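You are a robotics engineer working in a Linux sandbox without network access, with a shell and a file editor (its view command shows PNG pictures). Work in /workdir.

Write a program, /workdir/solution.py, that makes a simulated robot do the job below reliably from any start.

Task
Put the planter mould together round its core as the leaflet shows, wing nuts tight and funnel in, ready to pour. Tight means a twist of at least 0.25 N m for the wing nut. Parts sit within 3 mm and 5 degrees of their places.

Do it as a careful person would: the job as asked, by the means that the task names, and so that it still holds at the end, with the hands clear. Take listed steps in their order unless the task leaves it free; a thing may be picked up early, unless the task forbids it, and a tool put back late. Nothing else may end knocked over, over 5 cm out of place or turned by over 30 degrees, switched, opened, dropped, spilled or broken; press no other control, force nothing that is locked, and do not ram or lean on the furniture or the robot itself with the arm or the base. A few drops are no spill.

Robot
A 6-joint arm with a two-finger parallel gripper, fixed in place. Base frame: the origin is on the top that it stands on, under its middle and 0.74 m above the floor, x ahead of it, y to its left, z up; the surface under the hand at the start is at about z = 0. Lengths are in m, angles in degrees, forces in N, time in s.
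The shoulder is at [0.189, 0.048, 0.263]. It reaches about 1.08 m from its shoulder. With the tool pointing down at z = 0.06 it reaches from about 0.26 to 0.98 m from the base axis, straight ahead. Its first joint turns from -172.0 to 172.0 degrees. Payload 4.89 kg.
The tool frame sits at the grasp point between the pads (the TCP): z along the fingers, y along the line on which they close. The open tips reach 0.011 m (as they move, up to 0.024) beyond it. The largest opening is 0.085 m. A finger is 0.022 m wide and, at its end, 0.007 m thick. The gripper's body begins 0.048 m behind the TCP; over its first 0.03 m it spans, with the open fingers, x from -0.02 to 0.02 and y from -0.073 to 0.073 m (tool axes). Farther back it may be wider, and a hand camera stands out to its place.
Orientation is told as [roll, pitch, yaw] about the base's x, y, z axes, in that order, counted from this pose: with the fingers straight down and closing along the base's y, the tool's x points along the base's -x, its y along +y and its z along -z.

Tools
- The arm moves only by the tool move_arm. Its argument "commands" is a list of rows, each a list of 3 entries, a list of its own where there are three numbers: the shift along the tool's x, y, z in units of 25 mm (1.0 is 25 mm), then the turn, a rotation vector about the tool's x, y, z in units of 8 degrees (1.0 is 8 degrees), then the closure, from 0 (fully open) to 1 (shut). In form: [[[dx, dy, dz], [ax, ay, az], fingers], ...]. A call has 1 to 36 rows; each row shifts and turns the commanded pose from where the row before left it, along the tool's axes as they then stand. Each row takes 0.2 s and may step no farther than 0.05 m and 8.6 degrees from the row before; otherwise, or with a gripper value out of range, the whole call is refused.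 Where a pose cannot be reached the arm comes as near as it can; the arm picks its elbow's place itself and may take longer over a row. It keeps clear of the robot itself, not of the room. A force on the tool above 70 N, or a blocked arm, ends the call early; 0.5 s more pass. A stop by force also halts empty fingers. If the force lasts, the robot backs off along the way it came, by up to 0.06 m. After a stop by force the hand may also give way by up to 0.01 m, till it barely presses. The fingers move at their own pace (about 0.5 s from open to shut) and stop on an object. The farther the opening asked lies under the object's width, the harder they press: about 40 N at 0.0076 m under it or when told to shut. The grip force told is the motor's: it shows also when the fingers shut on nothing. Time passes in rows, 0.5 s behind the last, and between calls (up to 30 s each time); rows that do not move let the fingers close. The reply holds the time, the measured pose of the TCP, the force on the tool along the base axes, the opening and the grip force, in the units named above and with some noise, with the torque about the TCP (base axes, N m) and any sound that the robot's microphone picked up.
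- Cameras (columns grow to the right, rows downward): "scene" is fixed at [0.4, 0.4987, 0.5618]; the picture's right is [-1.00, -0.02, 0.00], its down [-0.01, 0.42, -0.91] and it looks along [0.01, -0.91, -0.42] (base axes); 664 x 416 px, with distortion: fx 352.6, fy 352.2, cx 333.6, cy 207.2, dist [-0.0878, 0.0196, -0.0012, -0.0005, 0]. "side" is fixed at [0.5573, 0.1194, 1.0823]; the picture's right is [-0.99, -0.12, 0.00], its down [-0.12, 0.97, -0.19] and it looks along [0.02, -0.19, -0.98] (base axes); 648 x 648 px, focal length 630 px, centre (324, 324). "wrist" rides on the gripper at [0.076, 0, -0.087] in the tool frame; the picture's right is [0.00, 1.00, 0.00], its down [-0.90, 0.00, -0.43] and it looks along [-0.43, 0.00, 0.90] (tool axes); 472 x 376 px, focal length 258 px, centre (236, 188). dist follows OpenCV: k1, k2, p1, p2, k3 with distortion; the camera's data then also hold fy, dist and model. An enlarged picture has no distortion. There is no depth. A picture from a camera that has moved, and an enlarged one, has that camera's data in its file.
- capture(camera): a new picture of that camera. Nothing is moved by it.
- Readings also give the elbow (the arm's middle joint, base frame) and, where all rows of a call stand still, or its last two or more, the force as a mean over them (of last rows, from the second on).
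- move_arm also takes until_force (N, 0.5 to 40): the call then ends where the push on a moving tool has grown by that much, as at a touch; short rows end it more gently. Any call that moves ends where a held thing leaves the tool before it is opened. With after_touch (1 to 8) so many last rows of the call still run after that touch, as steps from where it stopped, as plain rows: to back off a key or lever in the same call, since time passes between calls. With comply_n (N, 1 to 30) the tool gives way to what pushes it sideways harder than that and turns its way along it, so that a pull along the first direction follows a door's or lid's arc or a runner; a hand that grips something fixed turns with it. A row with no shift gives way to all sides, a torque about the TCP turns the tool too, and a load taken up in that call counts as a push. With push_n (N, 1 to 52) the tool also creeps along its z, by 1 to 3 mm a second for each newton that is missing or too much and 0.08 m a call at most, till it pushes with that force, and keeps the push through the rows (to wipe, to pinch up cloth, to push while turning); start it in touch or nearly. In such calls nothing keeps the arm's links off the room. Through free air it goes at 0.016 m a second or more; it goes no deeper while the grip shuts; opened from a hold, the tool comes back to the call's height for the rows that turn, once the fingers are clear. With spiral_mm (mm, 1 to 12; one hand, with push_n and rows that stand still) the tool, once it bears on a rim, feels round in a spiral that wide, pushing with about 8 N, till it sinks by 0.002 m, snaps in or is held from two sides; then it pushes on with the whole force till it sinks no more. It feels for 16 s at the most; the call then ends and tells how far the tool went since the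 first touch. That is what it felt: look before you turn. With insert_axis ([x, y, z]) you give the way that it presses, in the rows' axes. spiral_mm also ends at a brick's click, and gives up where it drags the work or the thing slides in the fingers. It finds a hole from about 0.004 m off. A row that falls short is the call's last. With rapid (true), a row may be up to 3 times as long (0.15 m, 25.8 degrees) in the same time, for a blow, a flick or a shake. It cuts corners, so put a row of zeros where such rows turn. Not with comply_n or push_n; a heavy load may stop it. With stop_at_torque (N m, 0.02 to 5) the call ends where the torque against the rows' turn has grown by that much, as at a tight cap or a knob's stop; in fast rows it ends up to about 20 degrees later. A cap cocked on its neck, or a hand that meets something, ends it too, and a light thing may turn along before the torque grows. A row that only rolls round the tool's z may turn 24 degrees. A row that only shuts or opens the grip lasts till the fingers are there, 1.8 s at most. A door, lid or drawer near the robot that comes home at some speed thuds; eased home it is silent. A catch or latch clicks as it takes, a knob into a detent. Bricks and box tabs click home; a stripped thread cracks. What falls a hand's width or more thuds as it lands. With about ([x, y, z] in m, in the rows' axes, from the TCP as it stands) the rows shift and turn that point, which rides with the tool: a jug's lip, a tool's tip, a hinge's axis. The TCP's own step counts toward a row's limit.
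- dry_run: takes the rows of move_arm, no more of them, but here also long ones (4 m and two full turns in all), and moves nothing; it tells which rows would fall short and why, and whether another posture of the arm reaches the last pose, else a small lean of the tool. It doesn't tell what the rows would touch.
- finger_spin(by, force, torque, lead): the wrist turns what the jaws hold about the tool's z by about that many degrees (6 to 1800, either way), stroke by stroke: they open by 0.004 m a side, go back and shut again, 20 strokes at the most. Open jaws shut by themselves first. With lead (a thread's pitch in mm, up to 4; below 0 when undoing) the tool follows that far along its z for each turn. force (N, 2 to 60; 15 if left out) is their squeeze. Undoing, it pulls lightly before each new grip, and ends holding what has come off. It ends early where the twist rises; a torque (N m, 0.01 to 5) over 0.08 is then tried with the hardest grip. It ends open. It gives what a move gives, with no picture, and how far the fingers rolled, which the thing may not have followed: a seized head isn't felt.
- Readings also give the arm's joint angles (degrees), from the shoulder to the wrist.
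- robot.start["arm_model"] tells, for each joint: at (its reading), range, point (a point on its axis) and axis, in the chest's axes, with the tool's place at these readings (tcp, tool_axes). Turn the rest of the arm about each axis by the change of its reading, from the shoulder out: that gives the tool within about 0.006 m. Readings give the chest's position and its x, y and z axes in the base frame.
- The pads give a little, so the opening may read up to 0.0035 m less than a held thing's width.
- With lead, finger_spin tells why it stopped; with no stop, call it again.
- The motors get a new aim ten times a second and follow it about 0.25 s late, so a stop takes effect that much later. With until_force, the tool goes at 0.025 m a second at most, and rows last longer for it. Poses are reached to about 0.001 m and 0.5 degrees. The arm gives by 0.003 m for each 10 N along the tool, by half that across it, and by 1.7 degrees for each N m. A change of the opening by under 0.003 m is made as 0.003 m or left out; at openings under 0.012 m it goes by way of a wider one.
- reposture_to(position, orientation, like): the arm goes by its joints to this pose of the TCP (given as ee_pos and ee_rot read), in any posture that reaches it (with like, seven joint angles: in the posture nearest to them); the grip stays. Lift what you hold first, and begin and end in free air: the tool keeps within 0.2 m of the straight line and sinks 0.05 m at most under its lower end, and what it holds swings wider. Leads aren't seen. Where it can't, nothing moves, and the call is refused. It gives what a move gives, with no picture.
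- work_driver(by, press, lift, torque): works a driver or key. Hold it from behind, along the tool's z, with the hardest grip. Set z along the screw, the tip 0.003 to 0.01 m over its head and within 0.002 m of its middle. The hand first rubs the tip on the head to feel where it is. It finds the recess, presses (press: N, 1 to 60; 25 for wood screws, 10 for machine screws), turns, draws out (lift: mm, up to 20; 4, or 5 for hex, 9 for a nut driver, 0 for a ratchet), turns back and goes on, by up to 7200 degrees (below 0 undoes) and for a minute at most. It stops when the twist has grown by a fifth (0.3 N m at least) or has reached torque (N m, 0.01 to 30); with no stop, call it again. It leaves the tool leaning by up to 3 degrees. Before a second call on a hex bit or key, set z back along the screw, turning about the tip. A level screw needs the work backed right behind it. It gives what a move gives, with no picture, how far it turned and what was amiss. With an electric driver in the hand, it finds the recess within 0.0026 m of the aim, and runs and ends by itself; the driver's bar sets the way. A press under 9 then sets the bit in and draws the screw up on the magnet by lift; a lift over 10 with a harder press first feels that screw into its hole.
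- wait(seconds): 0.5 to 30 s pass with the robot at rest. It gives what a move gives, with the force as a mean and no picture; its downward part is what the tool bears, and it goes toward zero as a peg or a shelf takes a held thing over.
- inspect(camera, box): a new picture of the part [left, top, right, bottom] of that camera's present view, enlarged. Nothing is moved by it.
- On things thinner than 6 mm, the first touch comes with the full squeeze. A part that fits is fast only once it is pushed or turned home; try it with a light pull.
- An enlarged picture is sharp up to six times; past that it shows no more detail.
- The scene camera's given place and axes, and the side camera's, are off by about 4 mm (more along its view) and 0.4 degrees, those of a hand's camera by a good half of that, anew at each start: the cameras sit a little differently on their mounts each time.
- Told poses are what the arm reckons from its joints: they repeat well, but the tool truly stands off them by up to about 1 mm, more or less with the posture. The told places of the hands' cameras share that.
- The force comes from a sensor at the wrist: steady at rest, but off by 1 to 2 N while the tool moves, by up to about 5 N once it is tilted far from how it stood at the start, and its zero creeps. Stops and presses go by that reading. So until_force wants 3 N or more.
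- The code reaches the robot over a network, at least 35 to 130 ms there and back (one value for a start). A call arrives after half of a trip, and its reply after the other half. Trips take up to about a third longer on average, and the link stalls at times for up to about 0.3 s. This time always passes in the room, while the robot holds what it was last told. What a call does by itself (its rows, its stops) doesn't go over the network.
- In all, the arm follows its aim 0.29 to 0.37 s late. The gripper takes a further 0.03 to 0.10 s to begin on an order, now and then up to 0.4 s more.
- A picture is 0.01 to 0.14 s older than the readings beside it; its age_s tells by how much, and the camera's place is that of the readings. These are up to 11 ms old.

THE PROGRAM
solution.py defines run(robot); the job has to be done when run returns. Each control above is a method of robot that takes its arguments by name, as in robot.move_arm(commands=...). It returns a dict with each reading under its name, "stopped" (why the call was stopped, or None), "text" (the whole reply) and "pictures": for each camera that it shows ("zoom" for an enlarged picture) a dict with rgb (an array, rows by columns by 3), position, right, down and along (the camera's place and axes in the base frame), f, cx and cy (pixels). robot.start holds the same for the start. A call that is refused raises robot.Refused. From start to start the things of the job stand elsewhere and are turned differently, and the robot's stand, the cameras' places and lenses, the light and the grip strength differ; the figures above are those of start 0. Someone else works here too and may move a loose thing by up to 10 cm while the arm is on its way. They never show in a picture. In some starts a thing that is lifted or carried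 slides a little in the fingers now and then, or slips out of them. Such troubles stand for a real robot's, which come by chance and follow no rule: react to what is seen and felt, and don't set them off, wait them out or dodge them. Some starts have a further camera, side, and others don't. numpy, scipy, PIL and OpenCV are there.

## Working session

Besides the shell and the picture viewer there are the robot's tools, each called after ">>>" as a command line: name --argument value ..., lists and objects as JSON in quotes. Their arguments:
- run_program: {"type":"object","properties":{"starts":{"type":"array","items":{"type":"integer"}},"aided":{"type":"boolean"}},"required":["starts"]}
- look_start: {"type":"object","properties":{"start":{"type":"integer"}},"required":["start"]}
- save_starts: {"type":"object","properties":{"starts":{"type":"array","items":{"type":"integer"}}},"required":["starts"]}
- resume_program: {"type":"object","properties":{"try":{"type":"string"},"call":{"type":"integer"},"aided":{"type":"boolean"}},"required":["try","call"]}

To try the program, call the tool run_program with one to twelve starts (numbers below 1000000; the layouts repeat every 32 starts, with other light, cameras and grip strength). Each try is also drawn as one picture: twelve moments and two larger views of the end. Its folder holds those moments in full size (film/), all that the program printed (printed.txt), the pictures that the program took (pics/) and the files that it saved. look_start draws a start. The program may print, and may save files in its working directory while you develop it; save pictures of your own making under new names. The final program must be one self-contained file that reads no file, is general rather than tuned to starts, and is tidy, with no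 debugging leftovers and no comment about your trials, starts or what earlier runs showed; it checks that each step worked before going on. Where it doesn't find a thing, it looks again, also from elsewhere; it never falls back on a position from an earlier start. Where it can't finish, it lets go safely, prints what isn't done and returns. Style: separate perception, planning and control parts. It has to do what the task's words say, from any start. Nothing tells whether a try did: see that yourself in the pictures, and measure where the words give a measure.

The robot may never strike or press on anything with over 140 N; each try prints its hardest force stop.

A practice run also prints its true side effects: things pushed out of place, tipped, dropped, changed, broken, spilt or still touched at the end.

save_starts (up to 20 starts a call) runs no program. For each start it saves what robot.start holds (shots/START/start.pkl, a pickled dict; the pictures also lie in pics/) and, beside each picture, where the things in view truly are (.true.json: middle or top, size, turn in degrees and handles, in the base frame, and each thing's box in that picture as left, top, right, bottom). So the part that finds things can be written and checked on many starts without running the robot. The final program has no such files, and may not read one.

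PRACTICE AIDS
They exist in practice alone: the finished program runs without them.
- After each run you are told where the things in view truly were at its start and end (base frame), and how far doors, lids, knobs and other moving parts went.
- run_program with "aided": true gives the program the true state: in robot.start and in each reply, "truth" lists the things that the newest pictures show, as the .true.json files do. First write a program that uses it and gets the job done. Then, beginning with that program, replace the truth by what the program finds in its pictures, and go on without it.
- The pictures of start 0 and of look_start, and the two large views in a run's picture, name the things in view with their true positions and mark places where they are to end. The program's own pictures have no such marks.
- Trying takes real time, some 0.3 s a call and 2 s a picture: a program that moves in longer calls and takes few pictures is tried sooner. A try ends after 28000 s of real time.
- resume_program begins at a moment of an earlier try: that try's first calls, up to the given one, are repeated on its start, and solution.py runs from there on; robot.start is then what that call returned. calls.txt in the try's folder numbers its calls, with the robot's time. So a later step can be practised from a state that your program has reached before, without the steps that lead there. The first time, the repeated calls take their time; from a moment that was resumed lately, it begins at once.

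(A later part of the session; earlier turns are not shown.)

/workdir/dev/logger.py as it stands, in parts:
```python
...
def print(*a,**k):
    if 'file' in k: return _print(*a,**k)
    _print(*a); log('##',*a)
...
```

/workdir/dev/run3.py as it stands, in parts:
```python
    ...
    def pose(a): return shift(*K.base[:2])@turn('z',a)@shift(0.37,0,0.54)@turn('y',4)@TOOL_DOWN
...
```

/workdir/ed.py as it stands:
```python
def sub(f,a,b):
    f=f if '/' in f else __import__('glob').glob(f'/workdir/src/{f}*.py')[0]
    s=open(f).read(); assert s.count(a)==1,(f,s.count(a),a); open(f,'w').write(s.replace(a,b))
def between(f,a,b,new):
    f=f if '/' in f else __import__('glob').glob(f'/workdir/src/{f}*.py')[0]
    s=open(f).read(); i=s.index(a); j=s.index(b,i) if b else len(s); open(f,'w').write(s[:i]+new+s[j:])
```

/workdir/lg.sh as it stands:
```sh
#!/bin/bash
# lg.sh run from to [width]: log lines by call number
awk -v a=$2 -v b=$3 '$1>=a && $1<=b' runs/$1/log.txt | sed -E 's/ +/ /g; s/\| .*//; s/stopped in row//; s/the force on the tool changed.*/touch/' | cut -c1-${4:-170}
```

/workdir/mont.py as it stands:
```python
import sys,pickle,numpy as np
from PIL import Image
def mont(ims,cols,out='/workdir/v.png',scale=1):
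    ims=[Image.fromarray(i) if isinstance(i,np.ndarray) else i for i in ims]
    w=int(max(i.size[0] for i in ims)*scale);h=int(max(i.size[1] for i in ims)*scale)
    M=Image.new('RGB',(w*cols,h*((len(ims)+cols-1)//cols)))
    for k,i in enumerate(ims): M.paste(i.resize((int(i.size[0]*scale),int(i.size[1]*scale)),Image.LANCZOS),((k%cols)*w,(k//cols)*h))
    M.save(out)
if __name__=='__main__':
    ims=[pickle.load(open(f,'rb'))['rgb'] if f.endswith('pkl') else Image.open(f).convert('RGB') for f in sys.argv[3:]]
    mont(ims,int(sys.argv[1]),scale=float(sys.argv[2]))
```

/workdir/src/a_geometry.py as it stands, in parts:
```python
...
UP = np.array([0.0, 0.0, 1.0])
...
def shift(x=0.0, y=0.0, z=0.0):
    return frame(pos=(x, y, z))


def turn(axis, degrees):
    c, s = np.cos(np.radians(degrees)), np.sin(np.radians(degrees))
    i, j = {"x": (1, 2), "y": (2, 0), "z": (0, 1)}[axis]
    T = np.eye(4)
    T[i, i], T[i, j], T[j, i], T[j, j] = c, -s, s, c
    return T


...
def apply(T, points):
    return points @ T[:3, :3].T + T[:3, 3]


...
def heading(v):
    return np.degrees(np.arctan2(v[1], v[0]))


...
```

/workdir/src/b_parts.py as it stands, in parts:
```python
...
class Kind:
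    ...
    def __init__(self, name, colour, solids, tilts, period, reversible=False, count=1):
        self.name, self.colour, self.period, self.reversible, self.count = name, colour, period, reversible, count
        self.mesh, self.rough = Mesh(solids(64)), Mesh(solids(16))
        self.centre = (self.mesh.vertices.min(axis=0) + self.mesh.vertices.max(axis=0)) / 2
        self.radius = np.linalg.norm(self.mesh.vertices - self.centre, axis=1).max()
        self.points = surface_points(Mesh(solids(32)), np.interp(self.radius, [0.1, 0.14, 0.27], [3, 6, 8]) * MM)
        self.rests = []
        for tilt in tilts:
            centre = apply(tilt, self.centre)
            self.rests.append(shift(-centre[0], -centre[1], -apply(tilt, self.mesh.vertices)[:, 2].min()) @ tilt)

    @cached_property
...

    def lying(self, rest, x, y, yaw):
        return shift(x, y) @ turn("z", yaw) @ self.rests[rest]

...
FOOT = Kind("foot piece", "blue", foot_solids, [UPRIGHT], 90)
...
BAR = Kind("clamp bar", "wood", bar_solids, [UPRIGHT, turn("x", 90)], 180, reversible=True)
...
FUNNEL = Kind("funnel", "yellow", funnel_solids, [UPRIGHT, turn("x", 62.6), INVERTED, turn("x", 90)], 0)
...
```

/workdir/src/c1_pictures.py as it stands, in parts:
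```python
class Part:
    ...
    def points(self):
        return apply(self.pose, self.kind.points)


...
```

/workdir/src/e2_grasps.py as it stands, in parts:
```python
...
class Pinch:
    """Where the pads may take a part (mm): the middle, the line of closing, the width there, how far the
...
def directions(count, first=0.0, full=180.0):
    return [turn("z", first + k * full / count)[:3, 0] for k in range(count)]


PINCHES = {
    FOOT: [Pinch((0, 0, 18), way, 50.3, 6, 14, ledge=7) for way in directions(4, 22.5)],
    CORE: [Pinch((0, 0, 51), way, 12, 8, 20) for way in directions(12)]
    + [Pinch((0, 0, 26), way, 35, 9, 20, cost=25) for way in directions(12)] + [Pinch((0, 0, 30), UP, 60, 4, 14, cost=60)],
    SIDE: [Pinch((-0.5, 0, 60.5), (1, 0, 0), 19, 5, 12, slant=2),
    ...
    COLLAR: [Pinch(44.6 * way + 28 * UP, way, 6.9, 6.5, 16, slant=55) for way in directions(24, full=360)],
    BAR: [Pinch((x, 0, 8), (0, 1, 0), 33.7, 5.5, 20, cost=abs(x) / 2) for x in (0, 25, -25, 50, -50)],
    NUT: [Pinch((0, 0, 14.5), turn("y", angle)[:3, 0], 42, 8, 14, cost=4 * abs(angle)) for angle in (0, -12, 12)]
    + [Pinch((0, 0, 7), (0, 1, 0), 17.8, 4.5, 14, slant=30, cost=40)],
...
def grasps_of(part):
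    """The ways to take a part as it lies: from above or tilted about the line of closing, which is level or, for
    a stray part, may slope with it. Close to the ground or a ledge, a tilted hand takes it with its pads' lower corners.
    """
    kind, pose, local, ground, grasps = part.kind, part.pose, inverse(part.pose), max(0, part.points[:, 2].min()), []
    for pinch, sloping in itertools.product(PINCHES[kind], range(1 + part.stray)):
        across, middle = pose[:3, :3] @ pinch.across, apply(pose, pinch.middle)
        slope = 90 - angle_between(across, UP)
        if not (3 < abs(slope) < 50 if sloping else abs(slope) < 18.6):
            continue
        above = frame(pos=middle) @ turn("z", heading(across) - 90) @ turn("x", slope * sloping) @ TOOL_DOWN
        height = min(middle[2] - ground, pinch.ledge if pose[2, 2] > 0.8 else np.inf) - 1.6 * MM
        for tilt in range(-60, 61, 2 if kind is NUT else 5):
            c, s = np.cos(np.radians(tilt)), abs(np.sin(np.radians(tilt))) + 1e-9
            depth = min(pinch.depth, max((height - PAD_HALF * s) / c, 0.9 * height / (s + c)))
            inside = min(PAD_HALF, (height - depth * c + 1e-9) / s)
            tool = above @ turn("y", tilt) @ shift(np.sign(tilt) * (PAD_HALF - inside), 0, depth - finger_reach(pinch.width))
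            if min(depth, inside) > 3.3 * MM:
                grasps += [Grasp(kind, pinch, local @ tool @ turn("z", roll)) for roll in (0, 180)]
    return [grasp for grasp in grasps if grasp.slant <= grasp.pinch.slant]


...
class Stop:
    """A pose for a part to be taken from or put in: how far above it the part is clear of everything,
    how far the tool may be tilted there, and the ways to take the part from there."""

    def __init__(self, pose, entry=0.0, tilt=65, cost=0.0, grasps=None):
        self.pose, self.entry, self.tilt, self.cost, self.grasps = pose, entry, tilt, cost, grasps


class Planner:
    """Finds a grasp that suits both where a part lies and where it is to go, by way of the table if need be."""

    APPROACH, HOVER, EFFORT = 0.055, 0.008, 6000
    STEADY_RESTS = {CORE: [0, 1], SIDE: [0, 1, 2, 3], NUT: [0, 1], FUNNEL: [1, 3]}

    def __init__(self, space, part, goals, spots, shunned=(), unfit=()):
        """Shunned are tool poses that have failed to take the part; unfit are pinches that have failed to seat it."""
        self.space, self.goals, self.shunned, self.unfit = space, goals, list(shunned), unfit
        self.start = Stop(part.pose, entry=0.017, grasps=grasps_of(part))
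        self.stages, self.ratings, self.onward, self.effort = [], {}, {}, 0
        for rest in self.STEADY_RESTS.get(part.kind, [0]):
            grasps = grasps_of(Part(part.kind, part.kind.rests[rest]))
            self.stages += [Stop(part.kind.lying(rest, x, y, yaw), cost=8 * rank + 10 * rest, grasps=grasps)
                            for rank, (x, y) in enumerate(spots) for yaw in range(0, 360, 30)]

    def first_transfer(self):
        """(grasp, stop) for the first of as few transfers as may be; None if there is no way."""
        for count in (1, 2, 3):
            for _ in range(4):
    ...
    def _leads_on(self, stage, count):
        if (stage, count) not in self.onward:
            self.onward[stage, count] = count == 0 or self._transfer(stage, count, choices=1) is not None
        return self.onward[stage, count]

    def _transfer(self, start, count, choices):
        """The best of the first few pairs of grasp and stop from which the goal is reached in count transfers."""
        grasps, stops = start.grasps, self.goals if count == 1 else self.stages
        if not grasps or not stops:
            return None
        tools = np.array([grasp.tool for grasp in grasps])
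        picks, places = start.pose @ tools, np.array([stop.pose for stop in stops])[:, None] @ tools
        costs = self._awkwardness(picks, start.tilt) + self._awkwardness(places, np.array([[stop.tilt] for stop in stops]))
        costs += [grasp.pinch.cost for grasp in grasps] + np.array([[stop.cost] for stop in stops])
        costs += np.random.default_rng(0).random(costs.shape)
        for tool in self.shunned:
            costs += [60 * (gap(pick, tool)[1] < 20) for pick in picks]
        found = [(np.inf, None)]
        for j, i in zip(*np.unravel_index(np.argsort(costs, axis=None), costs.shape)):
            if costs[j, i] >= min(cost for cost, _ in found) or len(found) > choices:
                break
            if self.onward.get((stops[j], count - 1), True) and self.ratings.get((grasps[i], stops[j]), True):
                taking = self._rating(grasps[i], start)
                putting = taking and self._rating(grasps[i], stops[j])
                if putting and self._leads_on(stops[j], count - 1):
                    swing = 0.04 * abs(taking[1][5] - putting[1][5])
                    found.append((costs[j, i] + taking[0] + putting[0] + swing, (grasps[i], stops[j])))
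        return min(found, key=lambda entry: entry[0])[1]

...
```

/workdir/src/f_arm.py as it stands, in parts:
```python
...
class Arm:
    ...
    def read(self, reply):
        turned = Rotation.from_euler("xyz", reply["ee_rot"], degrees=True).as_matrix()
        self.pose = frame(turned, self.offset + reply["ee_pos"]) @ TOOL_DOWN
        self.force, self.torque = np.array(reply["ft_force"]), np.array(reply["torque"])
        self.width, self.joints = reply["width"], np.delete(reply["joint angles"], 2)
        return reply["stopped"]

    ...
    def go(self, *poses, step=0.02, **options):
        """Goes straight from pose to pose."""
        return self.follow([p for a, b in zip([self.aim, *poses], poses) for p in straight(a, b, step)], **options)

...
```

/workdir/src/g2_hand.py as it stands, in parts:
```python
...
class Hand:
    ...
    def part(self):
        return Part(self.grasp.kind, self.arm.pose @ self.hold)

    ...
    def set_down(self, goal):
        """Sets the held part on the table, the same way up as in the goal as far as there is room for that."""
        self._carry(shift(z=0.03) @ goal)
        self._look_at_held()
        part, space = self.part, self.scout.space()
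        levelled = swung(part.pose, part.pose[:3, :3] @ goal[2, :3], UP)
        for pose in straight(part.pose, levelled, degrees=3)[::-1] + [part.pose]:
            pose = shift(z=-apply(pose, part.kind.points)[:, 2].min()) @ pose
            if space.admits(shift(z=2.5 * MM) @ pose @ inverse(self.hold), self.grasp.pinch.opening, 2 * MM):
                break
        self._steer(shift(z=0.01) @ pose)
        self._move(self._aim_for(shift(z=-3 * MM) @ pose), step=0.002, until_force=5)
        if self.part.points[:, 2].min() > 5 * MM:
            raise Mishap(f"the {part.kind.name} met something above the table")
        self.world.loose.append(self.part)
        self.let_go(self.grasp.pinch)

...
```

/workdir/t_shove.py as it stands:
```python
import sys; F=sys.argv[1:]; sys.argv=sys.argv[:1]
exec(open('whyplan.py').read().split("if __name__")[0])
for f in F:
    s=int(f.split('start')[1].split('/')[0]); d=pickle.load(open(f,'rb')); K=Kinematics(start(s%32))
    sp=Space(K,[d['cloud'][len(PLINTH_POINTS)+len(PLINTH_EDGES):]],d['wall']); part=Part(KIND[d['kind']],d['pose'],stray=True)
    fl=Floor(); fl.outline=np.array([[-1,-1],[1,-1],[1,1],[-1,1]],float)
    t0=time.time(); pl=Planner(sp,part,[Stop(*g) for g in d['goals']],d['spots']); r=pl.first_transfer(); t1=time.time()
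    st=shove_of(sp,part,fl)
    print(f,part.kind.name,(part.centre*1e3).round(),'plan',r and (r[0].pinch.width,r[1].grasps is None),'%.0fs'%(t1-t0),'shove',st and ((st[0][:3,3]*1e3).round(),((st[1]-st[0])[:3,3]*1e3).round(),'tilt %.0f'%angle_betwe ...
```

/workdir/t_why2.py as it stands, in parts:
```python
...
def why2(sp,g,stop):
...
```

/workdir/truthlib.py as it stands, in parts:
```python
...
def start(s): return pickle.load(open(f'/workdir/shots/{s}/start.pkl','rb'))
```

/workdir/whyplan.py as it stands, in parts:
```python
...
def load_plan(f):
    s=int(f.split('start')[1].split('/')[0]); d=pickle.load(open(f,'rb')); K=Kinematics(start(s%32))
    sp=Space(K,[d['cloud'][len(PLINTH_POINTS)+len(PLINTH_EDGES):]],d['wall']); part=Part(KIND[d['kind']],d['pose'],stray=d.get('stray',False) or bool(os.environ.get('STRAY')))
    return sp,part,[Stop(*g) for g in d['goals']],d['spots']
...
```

```bash
cd /workdir && bash lg.sh 028_start1072 55 110 220 | head -70; python3 mont.py 2 1 runs/028_start1072/o038_pick.jpg runs/028_start1072/o039_wide.jpg runs/028_start1072/o040_stray.jpg runs/028_start1072/o042_stray.jpg
```

```text
 56 80 23 see [288. 592. 37.] 0.22 True tilt 0
 58 85 23 see [288. 592. 37.] 0.22 True tilt 0
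 59 85 24 calib 0.96 [ 2.4 0.49 -0.44 0. 0. 0.17] [-2.38 1.38 -3.15 -0.05 0.68 -3.42 -0.76]
 59 85 24 align [-1. 0.7 0. ] [ 75.64 0.12 -86.33]
 59 85 24 leaflet leaf@-138,524,132 y87 r0 wall 180.0 0.244 
 59 85 24 == ADVANCE foot piece rss 346
 60 89 24 see [ 66. 356. 13.] 0.28 True tilt 0
 61 89 24 fit o023 observe clam 0.94 [1.1 0.4 0.1 0. 0. 0.1]
 61 89 24 fit o024 observe coll 0.91 [ 1.5 -0.6 -0. 0. 0. 0. ]
 61 89 24 fit o025 observe funn 0.99 [4. 2. 0.1 0. 0. 0. ]
 62 89 25 rec o026 0.91 foot@69,358,15 y-2 r0 like 0.99
 63 89 26 rec - 0.09 wing@69,233,8 y30 r1 like 0.52
 65 89 26 rec - 0.00 none at [ -8. 106.] 
 65 89 26 observed o027 eye [135. 338. 289.] foreign 338 
 65 89 27 plan width 50 slant 0 tilt 0>0 final effort 28
 67 97 27 fit o028 pick foot 0.80/0.80 [-0.6 0.3 0.7 0. 0. -0.1]
 68 99 27 mv 7 {'until_force': 8} z52.3 off [ 0.4 -0.9 -0.2 -0.3 0.1 0.1] F [ 0.2 -0.3 -0.1] Tz 0.00 w63.9 q6 1 
 69 101 27 mv 5 {'until_force': 8} z39.8 off [ 0.8 -0.9 0.1 -0.4 0.4 0.2] F [ 0. -0.3 0.2] Tz -0.01 w63.9 q6 1 STOP  5: touch
 70 102 27 mv 1 z39.9 off [ 0.8 -0.9 0.2 -0.4 0.2 0.2] F [-0.1 0. 1.2] Tz -0.01 w64.4 q6 1 
 71 104 27 ## Trying again: the hand met something on its way to the foot piece.
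 71 104 27 == ADVANCE foot piece rss 346
 72 105 28 see [ 69. 358. 15.] 0.28 True tilt 0
 73 105 28 fit o029 observe clam 0.88 [-1.1 0.1 -0.1 0. 0. 0.2]
 73 105 28 fit o030 observe coll 0.90 [0.2 0.3 0. 0. 0. 0. ]
 73 105 28 fit o031 observe funn 0.90 [-0.3 -0.2 -0. 0. 0. 0. ]
 74 105 28 rec o032 0.87 foot@18,371,15 y-2 r0 like 0.99
 75 105 29 rec - 0.15 wing@77,233,8 y-22 r2 like 0.67
 76 105 29 observed o033 eye [ 52. 291. 291.] foreign 329 
 77 109 29 see [ 18. 371. 15.] 0.28 True tilt 0
 78 109 30 fit o034 observe clam 0.89 [ 0.3 0.7 0. 0. 0. -0.2]
 78 109 30 fit o035 observe coll 0.96 [0.8 0.3 0.1 0. 0. 0. ]
 79 109 30 rec o036 0.88 foot@18,372,15 y-2 r0 like 0.99
 80 109 31 rec - 0.08 wing@75,230,8 y32 r1 like 0.56
 81 109 31 rec - 0.00 none at [176. 366.] 
 81 109 31 observed o037 eye [-24. 317. 290.] foreign 317 
 81 109 32 plan width 50 slant 0 tilt 0>0 final effort 27
 83 115 33 fit o038 pick foot 0.85/0.85 [-0.4 0.3 0.3 0. 0. -0. ]
 84 118 33 mv 7 {'until_force': 8} z52.4 off [ 0.9 -1. 0. -0.4 -0. 0. ] F [ 0.1 -0.8 0.2] Tz 0.01 w63.9 q6 -35 
 85 120 33 mv 6 {'until_force': 8} z32.4 off [ 0.8 -1.3 0. -0.2 0.2 0.1] F [ 0.3 -0.6 0.1] Tz 0.00 w63.9 q6 -35 
 86 121 33 mv 1 z32.8 off [ 0.8 -1.4 0.4 -0.2 0.2 0.1] F [ 0.5 0.5 -0.1] Tz -0.01 w50.0 q6 -35 
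 89 127 33 mv 11 z192.8 off [-0.3 0.9 0.8 0.1 0.1 -0.1] F [ 0.1 -0.1 0.2] Tz -0.02 w0.0 q6 -41 STOP  8: the held thing left the tool; the commande
 89 127 33 ## Trying again: stopped on the way:  8: the held thing left the tool; the commanded pose is now the measured one.
 89 127 33 == ADVANCE foot piece rss 346
 90 129 34 see [209. 566. 16.] 0.33 True tilt 0
 92 129 34 rec - 0.00 none at [ 62. 685.] 
 92 129 34 observed o039 eye [212. 485. 341.] foreign 317 
 92 129 34 stray_at foot piece [ 59. 663. 16.] 
 93 133 34 see [ 59. 663. 16.] 0.2726102609828666 True tilt 20
 95 135 35 see [ 59. 663. 16.] 0.2726102609828666 True tilt 28
 97 138 35 see [ 79. 699. 37.] 0.2726102609828666 True tilt 0
 100 148 35 see [ 78. 701. 36.] 0.2726102609828666 True tilt 0
 101 148 42 STRAY o040 4 0.92 foot@64,702,29 y-43 r0 tilt 137 middle [ 78. 704. 36.]
 102 157 43 mv 1 z214.5 off [-0.2 0.2 0.3 -0. 0.1 0.1] F [0.5 0. 0.2] Tz 0.00 w64.8 q6 154 
 102 157 43 see [ 64. 702. 29.] 0.28 True tilt 0
 103 157 43 plan NONE 0
 103 157 43 ## Trying again: there is no way to take the foot piece.
 103 157 43 == ADVANCE foot piece rss 390
 104 162 43 see [ 64. 702. 29.] 0.28 True tilt 0
 105 162 44 plan NONE 0
 105 162 44 ## Trying again: there is no way to take the foot piece.
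 105 162 44 == ADVANCE foot piece rss 390
 106 167 44 see [ 64. 702. 29.] 0.28 True tilt 0
 107 167 44 plan NONE 0
 107 167 44 ## Trying again: there is no way to take the foot piece.
 107 167 44 == ADVANCE foot piece rss 390
 108 171 45 see [ 64. 702. 29.] 0.28 True tilt 0
 109 171 45 plan NONE 0
 109 171 45 ## Trying again: there is no way to take the foot piece.
 109 171 45 == ADVANCE foot piece rss 390
 110 174 45 see [ 64. 702. 29.] 0.28 True tilt 20
```

View /workdir/v.png

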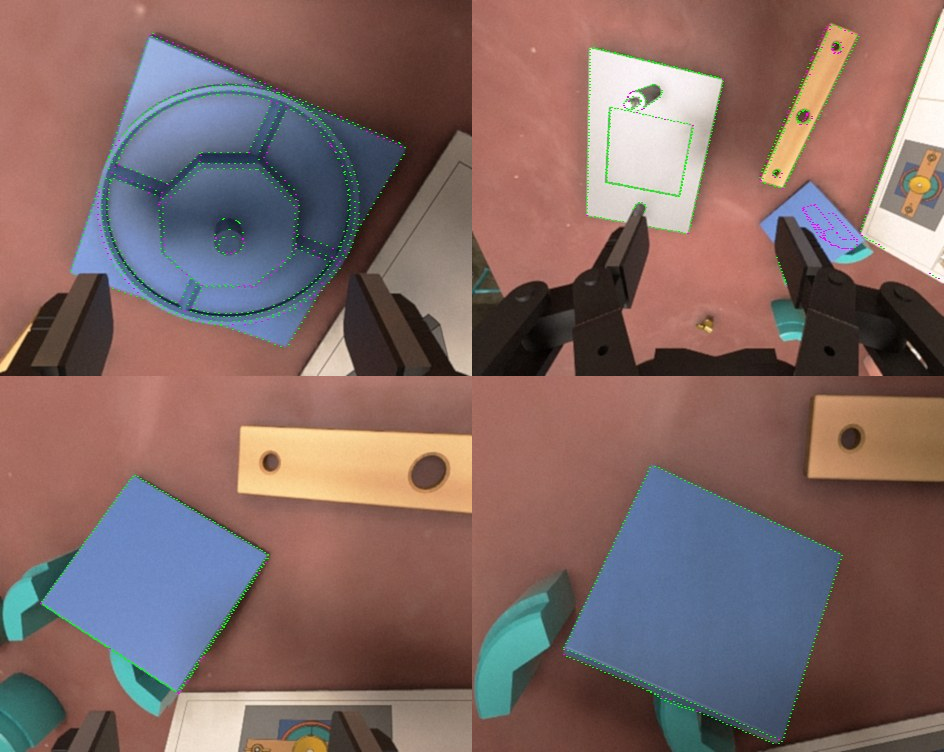

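```bash
cd /workdir && python3 - <<'E'
from ed import *
sub('e2','''    FOOT: [Pinch((0, 0, 18), way, 50.3, 6, 14, ledge=7) for way in directions(4, 22.5)],
''','''    FOOT: [Pinch((0, 0, 18), way, 50.3, 6, 14, ledge=7) for way in directions(4, 22.5)]
    + [Pinch(62 * way + 4 * UP, UP, 9, 5.5, 18, cost=60) for way in directions(4, 45, full=360)],
''')
sub('e2','3 < abs(slope) < 50 if','3 < abs(slope) < 72 if')
sub('e2','''    how far the tool may be tilted there, and the ways to take the part from there."""

    def __init__(self, pose, entry=0.0, tilt=65, cost=0.0, grasps=None):
        self.pose, self.entry, self.tilt, self.cost, self.grasps = pose, entry, tilt, cost, grasps
''','''    how far the tool may be tilted there, the ways to take the part from there, and where it settles once let go."""

    def __init__(self, pose, entry=0.0, tilt=65, cost=0.0, grasps=None, settled=None):
        self.pose, self.entry, self.tilt, self.cost, self.grasps = pose, entry, tilt, cost, grasps
        self.settled = settled or self
''')
sub('e2','''NUT: [0, 1], FUNNEL: [1, 3]}
''','''NUT: [0, 1], FUNNEL: [1, 3]}
    LEANS = {FOOT: [-35, 35], BAR: [-50, 50]}
''')
sub('e2','entry=0.017, grasps=grasps_of(part))','entry=0.017, tilt=76 if part.stray else 65, grasps=grasps_of(part))')
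sub('e2','''for yaw in range(0, 360, 30)]

    def first''','''for yaw in range(0, 360, 30)]
        self.stages += [Stop(part.kind.grounded(flat.pose @ turn("x", lean)), cost=flat.cost + 60, grasps=[], settled=flat)
                        for lean in self.LEANS.get(part.kind, []) * part.stray for flat in self.stages]

    def first''')
sub('e2','self.onward.get((stops[j], count - 1), True)','self.onward.get((stops[j].settled, count - 1), True)')
sub('e2','self._leads_on(stops[j], count - 1)','self._leads_on(stops[j].settled, count - 1)')
sub('e2','''cost=abs(x) / 2) for x in (0, 25, -25, 50, -50)],''','''cost=abs(x) / 2) for x in (0, 25, -25, 50, -50)]
    + [Pinch((x, y, 7), UP, 13.9, 5, 14, cost=60) for x in (-25, 25) for y in (-10, 10)],''')
sub('b_','''        self.rests = []
        for tilt in tilts:
            centre = apply(tilt, self.centre)
            self.rests.append(shift(-centre[0], -centre[1], -apply(tilt, self.mesh.vertices)[:, 2].min()) @ tilt)
''','''        self.rests = [self.grounded(shift(*-apply(tilt, self.centre)) @ tilt) for tilt in tilts]
''')
sub('b_','''    def lying(self, rest, x, y, yaw):''','''    def grounded(self, pose):
        """The pose raised or lowered till the part just touches the table."""
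        return shift(z=-apply(pose, self.mesh.vertices)[:, 2].min()) @ pose

    def lying(self, rest, x, y, yaw):''')
sub('g2','pose = shift(z=-apply(pose, part.kind.points)[:, 2].min()) @ pose','pose = part.kind.grounded(pose)')
E
python3 build.py dev/logger.py; python3 t_shove.py runs/028_start1072/plan043.pkl; STRAY=1 python3 t_why2.py runs/028_start1072/plan043.pkl; cat t_plan.py | head -40; cat src/c2_recognition.py
```

```text
2518 lines
runs/028_start1072/plan043.pkl foot piece [ 64. 702.  29.] plan None 0s shove None 0s
runs/028_start1072/plan043.pkl [ 64. 702.  29.] axis [-0.55  0.4  -0.74] x [ 0.54 -0.51 -0.67] low -1.2 stray True
   (9, 60, 'fing0') 47 tilt 47 70 slant 89 90
   (9, 60, 'ik') 52 tilt 47 70 slant 89 90
   (9, 60, 'links0') 1 tilt 70 70 slant 90 90
   (9, 60, 'table') 64 tilt 47 70 slant 89 90
   (50, 0, 'fing0') 178 tilt 0 61 slant 78 179
   (50, 0, 'ik') 12 tilt 43 61 slant 79 100
   (50, 0, 'table') 110 tilt 37 67 slant 78 179
exec(open('dev/load.py').read())
from collections import Counter
def true_floor(parts,clouds,wall,K):
    fl=Floor(); pts=np.array([p.centre[:2] for p in parts],np.float32); hull=cv2.convexHull(pts)[:,0]
    fl.outline=hull; ins=widened(fl.inside(0),0.1/fl.CELL); fl.outline=cv2.convexHull(fl.cells[ins,:2].astype(np.float32))[:,0]; fl.bare=ins; return fl
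for s in (map(int,sys.argv[1:]) if sys.argv[1:] else range(32)):
    K=Kinematics(start(s)); parts,clouds,wall=true_world(things(s)); fl=true_floor(parts,clouds,wall,K)
    plate=[p for p in parts if p.kind is PLATE][0]; out=[]; t0=time.time(); placed=[]
    for seat in leaflet_steps():
            c=[p for p in parts if p.kind is seat.kind and p not in placed]
            if not c: out.append('none'); continue
            txt=''; part=c[0]
            for n in range(4):
                sp=Space(K,clouds+[p.points for p in parts if p is not part],wall); spots=free_spots(fl,sp,part,[])
                t1=time.time(); pl=Planner(sp,part,seat.goals(plate),spots); r=pl.first_transfer()
                if time.time()-t1>6: txt+='slow%.0f '%(time.time()-t1)
                if r is None:
                    txt+='FAIL(%s q%d sh%d spots%d) %s %s'%((part.centre[:2]*1e3).round(),pl.effort,len(pl.shunned),len(spots),dict(Counter(why(sp,g,pl.start) for g in pl.start.grasps)),dict(Counter(why(sp,g,o) for g in grasps_of(Part(part.kind,part.kind.rests[0])) for o in pl.goals))); part.pose=seat.goals(plate)[0].pose; break
                g,goal=r; a=part.pose@g.tool; b=goal.pose@g.tool
                ta,tb=angle_between(a[:3,2],-UP),angle_between(b[:3,2],-UP)
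                if goal.grasps is not None or ta>(31 if seat.kind is NUT else 21) or g.pinch.cost>30 or b[2,0]<-.3: txt+='%.0f>%.0f%s%s%s '%(ta,tb,'*'*(g.pinch.cost>30),'v'*int(b[2,0]<-.3),'s'*(goal.grasps is not None))
                part.pose=goal.pose
                if goal.grasps is None: break
            placed.append(part)
            if txt: out.append(seat.kind.name[:4]+':'+txt)
    print(s,'%.0fs'%(time.time()-t0),'|'.join(out),flush=True)


# ======================================================================================
# Perception: telling parts by their colour and outline
# ======================================================================================

def hidden_by(picture, parts):
    """The pixels that the hand, the robot's plinth or some parts take up."""
    mask = picture.hand_mask | widened(picture.mask_of(PLINTH.vertices[None]), 4)
    for part in parts:
        mask |= picture.cover(part)
    return mask


def blobs_of(picture, region, size=14 * MM):
    """The patches in a region that are not bare table and are large enough to be a part, largest first."""
    mask = cv2.morphologyEx((region & ~picture.bare).astype(np.uint8), cv2.MORPH_OPEN, np.ones((2, 2)))
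    count, labels, stats, centres = cv2.connectedComponentsWithStats(mask)
    blobs = []
    for label in sorted(range(1, count), key=lambda label: -stats[label, cv2.CC_STAT_AREA]):
        place = picture.ground(centres[label], 0.0)
        if place is not None and stats[label, cv2.CC_STAT_AREA] > (size * picture.pixels_per_metre(place)) ** 2:
            blobs.append(labels == label)
    return blobs


def evidence(picture, kind, hidden):
    """For each pixel: how much it speaks for a part of this kind, whether it shows, whether it has the kind's colour."""
    own = picture.coloured(kind.colour) & ~hidden
    return np.dstack([0.5 * own + 0.5 * (~picture.bare & ~hidden), ~hidden, own]).astype(np.float32)


def likeness(picture, part, hidden):
    """How well a part's silhouette matches the colours (0 to 1); None if too little of the part shows."""
    inside = picture.silhouette(part)
    around = widened(inside, 8 * MM * picture.pixels_per_metre(part.centre)) & ~inside
    maps = evidence(picture, part.kind, hidden)
    credit, shown, _ = maps[inside].sum(axis=0)
    if shown * picture.contains(picture.pixels(part.points[::5])).mean() <= 0.55 * inside.sum():
        return None
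    return credit / (shown + maps[around, 2].sum())


def guesses(picture, kind, blob, hidden):
    """Slides the kind's silhouettes over a blob: (match, part) for each way that it may lie on the table."""
    pixel = np.argwhere(blob).mean(axis=0)[::-1]
    place = picture.ground(pixel, kind.centre[2])
    if place is None:
        return []
    scale = min(1.0, 28 / (kind.radius * picture.pixels_per_metre(place)))
    size = np.rint(picture.size * scale).astype(int)
    maps = cv2.resize(evidence(picture, kind, hidden | ~widened(blob, 4)), size, interpolation=cv2.INTER_AREA)
    maps[..., 1] = cv2.resize((~hidden).astype(np.float32), size, interpolation=cv2.INTER_AREA)
    seam, found = int(8 * MM * picture.pixels_per_metre(place) * scale) + 1, []
    for rest in range(len(kind.rests)):
        height = apply(kind.rests[rest], kind.centre)[2]
        place = picture.ground(pixel, height)
        for yaw in range(0, kind.span(rest) or 1, 5 if kind.radius > 0.09 else 15):
            inside = picture.silhouette(Part(kind, kind.lying(rest, *place[:2], yaw)), scale)
            if not inside.any() or maps[..., 2].sum() < 0.12 * inside.sum():
                break
            around = widened(inside, seam) & ~inside
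            x, y, w, h = cv2.boundingRect((inside | around).astype(np.uint8))
            kernels = [mask[y:y + h, x:x + w].astype(np.float32) for mask in (inside, inside, around)]
            credit, shown, spill = (cv2.filter2D(maps[..., k], -1, kernels[k], borderType=cv2.BORDER_CONSTANT)
                                    for k in range(3))
            match = credit / (np.maximum(shown, 0.8 * inside.sum()) + spill)
            _, best, _, at = cv2.minMaxLoc(match)
            moved_to = picture.ground(pixel + (np.array(at) - (x + w // 2, y + h // 2)) / scale, height)
            if moved_to is not None:
                found.append((best, Part(kind, kind.lying(rest, *moved_to[:2], yaw))))
    return found


def play_of(part, distance, degrees):
    """The leeway of a loose part."""
    if part.stray:
        return leeway(*[0.6 * distance] * 3, *[0.6 * degrees] * 3)
    if abs(part.pose[2, 2]) > 0.999:
        return leeway(distance, distance, 0.7, 0, 0, degrees if part.kind.period else 0)
    return leeway(distance, distance, 0.7, 1.5, 1.5, degrees)


def recognise(picture, blob, hidden, others, kinds):
    """The part that explains a blob best as it lies on the table; None if none does."""
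    found = sorted((guess for kind in kinds for guess in guesses(picture, kind, blob, hidden)), key=lambda g: -g[0])
    tried, fitted = [], []
    for match, part in found:
        if match < max(0.45, found[0][0] - 0.15) or len(tried) == 8:
            break
        if all(other.kind is not part.kind or gap(other.pose, part.pose)[1] > 20
               or angle_between(other.pose[2, :3], part.pose[2, :3]) > 10 for other in tried):
            tried.append(part)
            fit = Fit([part], [picture], play_of(part, 3, 6), others)
            fitted.append(Part(part.kind, fit.poses[0]))
            fitted[-1].grade = fit.score * (likeness(picture, fitted[-1], hidden) or 0)
    return max(fitted, key=lambda part: part.grade, default=None)


# ======================================================================================
# Perception: finding a part that has come to lie in any attitude
# ======================================================================================

class Witness:
    """What a picture says of each point in space: for (1) or against (-1) a stray part of some kind being there."""

    def __init__(self, picture, kind, known):
        self.picture, (self.depth, nearest) = picture, picture.rendered(known)
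        own, expected = picture.coloured(kind.colour), picture.bare & (nearest < 0)
        mute = hidden_by(picture, [])
        for number, part in enumerate(known):
            shown = nearest == number
            expected |= shown & picture.coloured(part.kind.colour)
            if shown.any() and (part.kind is LEAFLET or part.kind.colour in LOOKALIKES[kind.colour]):
                mute |= widened(shown, 1 + 3 * MM * picture.pixels_per_metre(part.centre))
        self.traces = cv2.morphologyEx((own & ~mute).astype(np.uint8), cv2.MORPH_OPEN, np.ones((3, 3))) > 0
        self.image = cv2.GaussianBlur(self.traces - (expected & ~own & ~mute).astype(np.float32), (0, 0), 2)

    def places(self, region):
        """Roughly where the larger traces in a region are."""
        places = []
        for blob in blobs_of(self.picture, self.traces & region, 8 * MM):
            ray = unit(self.picture.rays(np.argwhere(blob).mean(axis=0)[::-1]))
            distance = min(np.percentile(self.depth[blob].clip(max=9), 25), -self.picture.eye[2] / ray[2])
            places.append(self.picture.eye + (distance - 0.02) * ray)
        return places

    def votes(self, points, pixels):
        column, row = np.moveaxis(np.clip(pixels + 0.5, 0, self.picture.size - 1).astype(int), -1, 0)
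        shown = np.sum((points - self.picture.eye) ** 2, axis=-1) < (self.depth[row, column] + 2 * MM) ** 2
        return np.where(points[..., 2] < -2 * MM, -1, self.image[row, column] * (shown & self.picture.contains(pixels)))

    def merit(self, clouds, cell):
        """For each of some clouds of points, the sum of the votes over its silhouette, which is counted in cells."""
        pixels = self.picture.pixels(clouds)
        cells = np.floor(pixels / (cell * self.picture.pixels_per_metre(clouds[0, 0]))).astype(int) % 32
        cells = cells[..., 0] + 32 * cells[..., 1] + 1024 * np.arange(len(clouds))[:, None]
        votes = self.votes(clouds, pixels)
        return np.sum(votes / np.bincount(cells.ravel())[cells] + 0.3 * np.minimum(votes, 0), axis=1)


def meeting_point(witnesses, place, radius):
    """The middle of the largest group of points near a place that two witnesses agree on; else that place."""
    cell, size = 4 * MM, np.array([60, 60, 45])
    cells = place * (1, 1, 0) + cell * (np.moveaxis(np.indices(size), 0, -1) - size * (0.5, 0.5, 0))
    weights = np.maximum(sum(witness.votes(cells, witness.picture.pixels(cells)) for witness in witnesses) - 1.2, 0)
    if weights.sum() < 3:
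        return place
    peak = cells.reshape(-1, 3)[uniform_filter(weights, int(1.5 * radius / cell)).argmax()]
    weights *= np.linalg.norm(cells - peak, axis=-1) < 1.5 * radius
    return np.tensordot(weights, cells, 3) / weights.sum()


def stray_poses(witnesses, kind, middle):
    """Poses near a point in which a part of the kind covers the most traces and the least else, the best first."""
    random, cell = np.random.default_rng(0), np.sqrt(kind.mesh.area / 280)
    points = surface_points(kind.rough, cell) - kind.centre
    turns, centres, merits = Rotation.random(600, random).as_matrix(), np.tile(middle, (600, 1)), np.zeros(600)
    for spread, keep in zip(np.geomspace(1, 0.12, 10), np.geomspace(900, 100, 10).astype(int)):
        best = np.argsort(-merits)[:keep]
        steps = random.normal(0, spread, (len(best), 10, 6)) * leeway(4, 4, 6, 9, 9, 9) * (np.arange(10) > 0)[:, None]
        turns = Rotation.from_rotvec(steps[..., 3:].reshape(-1, 3)).as_matrix() @ turns[best].repeat(10, axis=0)
        centres = (centres[best, None] + steps[..., :3]).reshape(-1, 3)
        merits = sum(witness.merit(points @ turns.transpose(0, 2, 1) + centres[:, None], cell) for witness in witnesses)
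        best = merits.reshape(-1, 10).argmax(axis=1) + np.arange(0, len(merits), 10)
        turns, centres, merits = turns[best], centres[best], merits[best]
    return [frame(turns[k], centres[k]) @ shift(*-kind.centre) for k in np.argsort(-merits)]


def overlap(part, known):
    """The share of a part that would lie inside the table or the known things."""
    bulk = apply(part.pose, part.kind.bulk)
    inside = [other.kind.rough.encloses(apply(inverse(other.pose), bulk)) for other in known
              if np.linalg.norm(other.centre - part.centre) < other.kind.radius + part.kind.radius]
    return np.any([bulk[:, 2] < 0, *inside], axis=0).mean()


def recognise_stray(witnesses, kind, known, middle):
    """The part of a kind that best explains what the witnesses show round a point."""
    pictures, tried, fitted = [witness.picture for witness in witnesses], [], []
    for pose in map(kind.right_way_up, stray_poses(witnesses, kind, middle)):
        if len(tried) < 16 and not any(kind.alike(pose, other) for other in tried):
            tried.append(pose)
            for spread in (leeway(3, 3, 4, 8, 8, 8), leeway(1, 1, 1.5, 3, 3, 3)):
                fit = Fit([Part(kind, pose)], pictures, spread, known)
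                pose = fit.poses[0]
            part = Part(kind, pose, stray=True)
            share = np.mean([colour_share(picture, part, known) for picture in pictures])
            part.grade = fit.score * min(1.0, 0.5 + share) * np.interp(overlap(part, known), (0.08, 0.2), (1, 0))
            fitted.append(part)
    most = max(part.grade for part in fitted)
    return next(part for part in fitted if part.grade > most - 0.03)
```

```bash
cd /workdir && cat src/d_kinematics.py && cat whyplan.py && cat > t.py <<'E'
import sys; sys.argv=sys.argv[:1]
exec(open('t_why2.py').read().split("for f in F")[0])
sp,part,goals,spots=load_plan('runs/028_start1072/plan043.pkl'); part.stray=True
pl=Planner(sp,part,goals,spots)
R={}
for g in pl.start.grasps:
    if g.pinch.width<0.02:
        t=part.pose@g.tool
        R.setdefault((tuple((apply(part.pose,g.pinch.middle)*1e3).round().astype(int).tolist()),bool(t[2,1]>0)),[]).append('%d:%s'%(heading(t[:3,2]),why2(sp,g,pl.start)))
for k,v in R.items(): print(k,' '.join(v))
near=sp.cloud[np.linalg.norm((sp.cloud-part.centre)[:,:2],axis=1)<0.15]
import matplotlib; matplotlib.use('Agg'); import matplotlib.pyplot as plt
plt.figure(figsize=(7,7)); plt.scatter(*near[:,:2].T,c=near[:,2],s=3); plt.scatter(*part.points[:,:2].T,c='r',s=1,alpha=.3); plt.axis('equal'); plt.savefig('v.png')
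E
python3 t.py
```

```text
# ======================================================================================
# Planning: the arm's kinematics
# ======================================================================================

TOOL_DOWN = frame(np.diag([-1.0, 1.0, -1.0]))


class Kinematics:
    """Closed-form model of the six-joint arm in its elbow-up posture; angles in degrees.

    Barred are the postures that the arm has declined to take.
    """

    FOLDED, BERTH = 160.5, 5.0

    def __init__(self, start):
        model, used = start["arm_model"], [0, 1, 3, 4, 5, 6]
        point, axis = np.array(model["point"])[used], np.array(model["axis"])[used]
        self.limits = np.array(model["range"])[used]
        self.base = point[0] + start["chest position"]
        flat = point - np.outer(point @ axis[1], axis[1])
        self.upper, self.fore = np.linalg.norm(flat[2] - flat[1]), np.linalg.norm(flat[3] - flat[2])
        self.aside = (point[5] - point[0]) @ axis[1]
        self.link = (point[4] - point[5]) @ axis[4]
        self.tool = (model["tcp"] - point[4]) @ axis[5]
        self.barred = []

    @staticmethod
    def _plane(azimuth):
        c, s = np.cos(azimuth), np.sin(azimuth)
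        return np.array([c, s, 0.0]), np.array([-s, c, 0.0])

    @staticmethod
    def swing(shoulder):
        """How far the first joint may turn either way before the arm meets the pole behind it."""
        return (np.interp(shoulder, [21, 27, 33, 38, 43, 50, 55], [-106, -108.5, -112, -114.5, -118, -127, -148]),
                np.interp(shoulder, [-30, -14, -12, -3, 4], [60, 74, 81, 105, 121]))

    def bar(self, joints, pose):
        """Bars the posture just ahead of the given one on the way to a pose."""
        ahead = self.solve(pose, margin=-5, bend=0)
        if ahead is not None:
            self.barred.append(joints[:5] + self.BERTH * unit((ahead - joints)[:5]))

    def chain(self, q):
        """The tool pose, and the arm's links as capsules: (starts, ends, radii)."""
        q1, q2, q3, q4, q5, q6 = np.radians(q)
        ahead, left = self._plane(q1)
        elbow = self.base + self.upper * (ahead * np.sin(q2) + UP * np.cos(q2))
        wrist = elbow + self.fore * (ahead * np.sin(q2 + q3) + UP * np.cos(q2 + q3))
        pitch = q2 + q3 - q4
        out, down = ahead * np.cos(pitch) - UP * np.sin(pitch), -ahead * np.sin(pitch) - UP * np.cos(pitch)
        knuckle = wrist + self.aside * left
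        centre = knuckle + self.link * out
        z = down * np.sin(q5) + left * np.cos(q5)
        x = -out * np.cos(q6) - cross(z, out) * np.sin(q6)
        pose = frame(np.stack([x, cross(z, x), z], axis=1), centre + self.tool * z)
        links = [(self.base - 0.15 * UP, self.base, 0.07),
                 (self.base, self.base + 0.15 * left, 0.07),
                 (self.base + 0.138 * left, elbow + 0.138 * left, 0.06),
                 (elbow + 0.15 * left, elbow, 0.065),
                 (elbow, wrist, 0.05),
                 (wrist - 0.02 * left, knuckle, 0.046),
                 (knuckle - 0.025 * out, centre, 0.046),
                 (centre - 0.025 * z, centre + 0.13 * z, 0.044)]
        return pose, tuple(np.array(column) for column in zip(*links))

    def solve(self, pose, margin=3.0, bend=12.0):
        """Joint angles for a tool pose; None where it is out of reach or near a joint's end."""
        x, z = pose[:3, 0], pose[:3, 2]
        centre = pose[:3, 3] - self.tool * z - self.base
        radius = np.hypot(centre[0], centre[1])
        if radius < 1.15 * self.aside:
            return None
        q1 = np.arctan2(centre[1], centre[0]) - np.arcsin(self.aside / radius)
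        ahead, left = self._plane(q1)
        if abs(z @ left) > 0.93:
            return None
        pitch = np.arctan2(-z @ ahead, -z[2])
        out = ahead * np.cos(pitch) - UP * np.sin(pitch)
        far, high = centre @ ahead - self.link * np.cos(pitch), centre[2] + self.link * np.sin(pitch)
        cosine = (far ** 2 + high ** 2 - self.upper ** 2 - self.fore ** 2) / (2 * self.upper * self.fore)
        if not np.cos(np.radians(self.FOLDED - bend / 4)) < cosine < np.cos(np.radians(bend)):
            return None
        q3 = np.arccos(cosine)
        q2 = np.arctan2(far, high) - np.arctan2(self.fore * np.sin(q3), self.upper + self.fore * cosine)
        q = np.degrees([q1, q2, q3, q2 + q3 - pitch, np.arccos(z @ left), np.arctan2(-x @ cross(z, out), -x @ out)])
        inside = np.all(q > self.limits[:, 0] + margin) and np.all(q < self.limits[:, 1] - margin)
        return q if inside else None
exec(open('dev/load.py').read())
import os
from collections import Counter
def load_plan(f):
    s=int(f.split('start')[1].split('/')[0]); d=pickle.load(open(f,'rb')); K=Kinematics(start(s%32))
    sp=Space(K,[d['cloud'][len(PLINTH_POINTS)+len(PLINTH_EDGES):]],d['wall']); part=Part(KIND[d['kind']],d['pose'],stray=d.get('stray',False) or bool(os.environ.get('STRAY')))
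    return sp,part,[Stop(*g) for g in d['goals']],d['spots']
if __name__=='__main__':
  for f in sys.argv[1:]:
    sp,part,goals,spots=load_plan(f); t0=time.time(); pl=Planner(sp,part,goals,spots); r=pl.first_transfer()
    print(f,part.kind.name,(part.centre*1e3).round(),'up',part.pose[2,:3].round(2),'spots',np.round(spots,2).tolist(),'effort',pl.effort,'%.0fs'%(time.time()-t0),'shunned',len(pl.shunned),r and ('ok',r[0].pinch.width,r[0].slant,r[1].grasps is None))
    print('  pick',dict(Counter(why(sp,g,pl.start) for g in pl.start.grasps)))
    print('  goal',dict(Counter(why(sp,g,o) for g in grasps_of(Part(part.kind,part.kind.rests[0])) for o in pl.goals)))
((66, 642, 12), False) 30:table 26:table 22:table 17:table 12:table 7:table 1:table -3:table -9:table -16:table -22:table -29:table -36:table -42:table -49:table -56:table -62:table -68:table -74:table -79:table -84:table -89:table -94:table -98:table -103:table
((66, 642, 12), True) 30:table 26:table 22:table 17:table 12:table 7:table 1:table -3:table -9:table -16:table -22:table -29:table -36:table -42:table -49:table -56:table -62:table -68:table -74:table -79:table -84:table -89:table -94:table -98:table -103:table
((19, 686, 71), False) 30:fing0 26:fing0 22:fing0 17:fing0 12:fing0 7:fing0 1:fing0 -3:fing0 -9:fing0 -16:fing0 -22:fing0 -29:fing0 -36:fing0 -42:fing0 -49:fing0 -56:ik -62:ik -68:ik -74:ik -79:ik -84:ik -89:ik -94:ik -98:ik -103:ik
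((19, 686, 71), True) 30:ik 26:ik 22:fing0 17:fing0 12:fing0 7:fing0 1:fing0 -3:fing0 -9:fing0 -16:fing0 -22:fing0 -29:fing0 -36:fing0 -42:fing0 -49:fing0 -56:ik -62:ik -68:ik -74:ik -79:ik -84:ik -89:ik -94:ik -98:ik -103:ik
((75, 753, 65), False) 30:links0 26:fing0 22:fing0 17:fing0 12:fing0 7:fing0 1:fing0 -3:fing0 -9:fing0 -16:fing0 -22:fing0 -29:fing0 -36:ik -42:ik -49:ik -56:ik -62:ik -68:ik -74:ik -79:ik -84:ik -89:ik -94:ik -98:ik -103:ik
((75, 753, 65), True) 30:ik 26:ik 22:ik 17:ik 12:fing0 7:fing0 1:fing0 -3:fing0 -9:fing0 -16:fing0 -22:fing0 -29:fing0 -36:ik -42:ik -49:ik -56:ik -62:ik -68:ik -74:ik -79:ik -84:ik -89:ik -94:ik -98:ik -103:ik
((123, 709, 6), False) -16:table -22:table -29:table -36:table -42:table -49:table -56:table
((123, 709, 6), True) -16:table -22:table -29:table -36:table -42:table -49:table -56:tableTraceback (most recent call last):
  File "/workdir/t.py", line 12, in <module>
    import matplotlib; matplotlib.use('Agg'); import matplotlib.pyplot as plt
    ^^^^^^^^^^^^^^^^^
ModuleNotFoundError: No module named 'matplotlib'
```

```bash
cd /workdir && cat > t.py <<'E'
import sys; sys.argv=sys.argv[:1]
exec(open('t_why2.py').read().split("for f in F")[0])
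sp,part,goals,spots=load_plan('runs/028_start1072/plan043.pkl'); part.stray=True
im=np.full((700,700,3),255,np.uint8)
def px(p): return (int(350+(p[0]-part.centre[0])*1500),int(350-(p[1]-part.centre[1])*1500))
for p in part.points: cv2.circle(im,px(p),1,(255,200,200),-1)
for p in sp.cloud[np.argsort(sp.cloud[:,2])]:
    c=int(min(p[2]/0.1,1)*255); cv2.circle(im,px(p),1,(0,c,255-c),-1)
cv2.imwrite('v.png',im)
E
python3 t.py; grep -n "side piece\|side@" runs/028_start1072/log.txt | head -10 | cut -c1-400
```

```text
8:  13    14    6   rec o007 0.85 side@63,883,32 y-100 r0 like 0.96
9:  13    14    7   rec o008 0.81 side@76,786,33 y40 r0 like 0.94
11:  15    14    9   rec o010 0.73 side@39,694,32 y62 r0 like 0.94
17:  20    14   13  observed o014 eye [218. 442. 437.]  foreign 2869 | clam@92,543,6 y72 r0, side@63,883,32 y-100 r0, side@76,786,33 y40 r0, core@298,390,29 y0 r0, side@39,694,32 y62 r0, wing@400,863,8 y48 r1, wing@213,932,8 y58 r2
21:  26    34   15   rec o015 0.84 side@-25,888,32 y-56 r0 like 0.91
26:  30    34   16  observed o016 eye [-88. 901. 448.]  foreign 2567 | clam@92,543,6 y72 r0, side@63,883,32 y-100 r0, side@76,786,33 y40 r0, core@298,390,29 y0 r0, side@39,694,32 y62 r0, wing@400,863,8 y48 r1, wing@213,932,8 y58 r2, side@-25,888,32 y-56 r0
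34:  43    43   21  observed o020 eye [ 16. 336. 445.]  foreign 703 | clam@92,543,6 y72 r0, side@63,883,32 y-100 r0, side@76,786,33 y40 r0, core@298,390,29 y0 r0, side@39,694,32 y62 r0, wing@400,863,8 y48 r1, wing@213,932,8 y58 r2, side@-25,888,32 y-56 r0, foot@66,356,13 y-2 r0, coll@-25,223,13 y0 r0, funn@187,359,22 y0 r0
38:  47    54   22  observed o021 eye [246. -67. 444.]  foreign 341 | clam@92,543,6 y72 r0, side@63,883,32 y-100 r0, side@76,786,33 y40 r0, core@298,390,29 y0 r0, side@39,694,32 y62 r0, wing@400,863,8 y48 r1, wing@213,932,8 y58 r2, side@-25,888,32 y-56 r0, foot@66,356,13 y-2 r0, coll@-25,223,13 y0 r0, funn@187,359,22 y0 r0
40:  51    68   23  observed o022 eye [402. 780. 370.]  foreign 341 | clam@92,543,6 y72 r0, side@63,883,32 y-100 r0, side@76,786,33 y40 r0, core@298,390,29 y0 r0, side@39,694,32 y62 r0, wing@400,863,8 y48 r1, wing@213,932,8 y58 r2, side@-25,888,32 y-56 r0, foot@66,356,13 y-2 r0, coll@-25,223,13 y0 r0, funn@187,359,22 y0 r0
56:  65    89   26  observed o027 eye [135. 338. 289.]  foreign 338 | clam@93,543,6 y72 r0, side@63,883,32 y-100 r0, side@76,786,33 y40 r0, core@298,390,29 y0 r0, side@39,694,32 y62 r0, wing@400,863,8 y48 r1, wing@213,932,8 y58 r2, side@-25,888,32 y-56 r0, coll@-23,223,13 y0 r0, funn@191,361,22 y0 r0, foot@69,358,15 y-2 r0
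```

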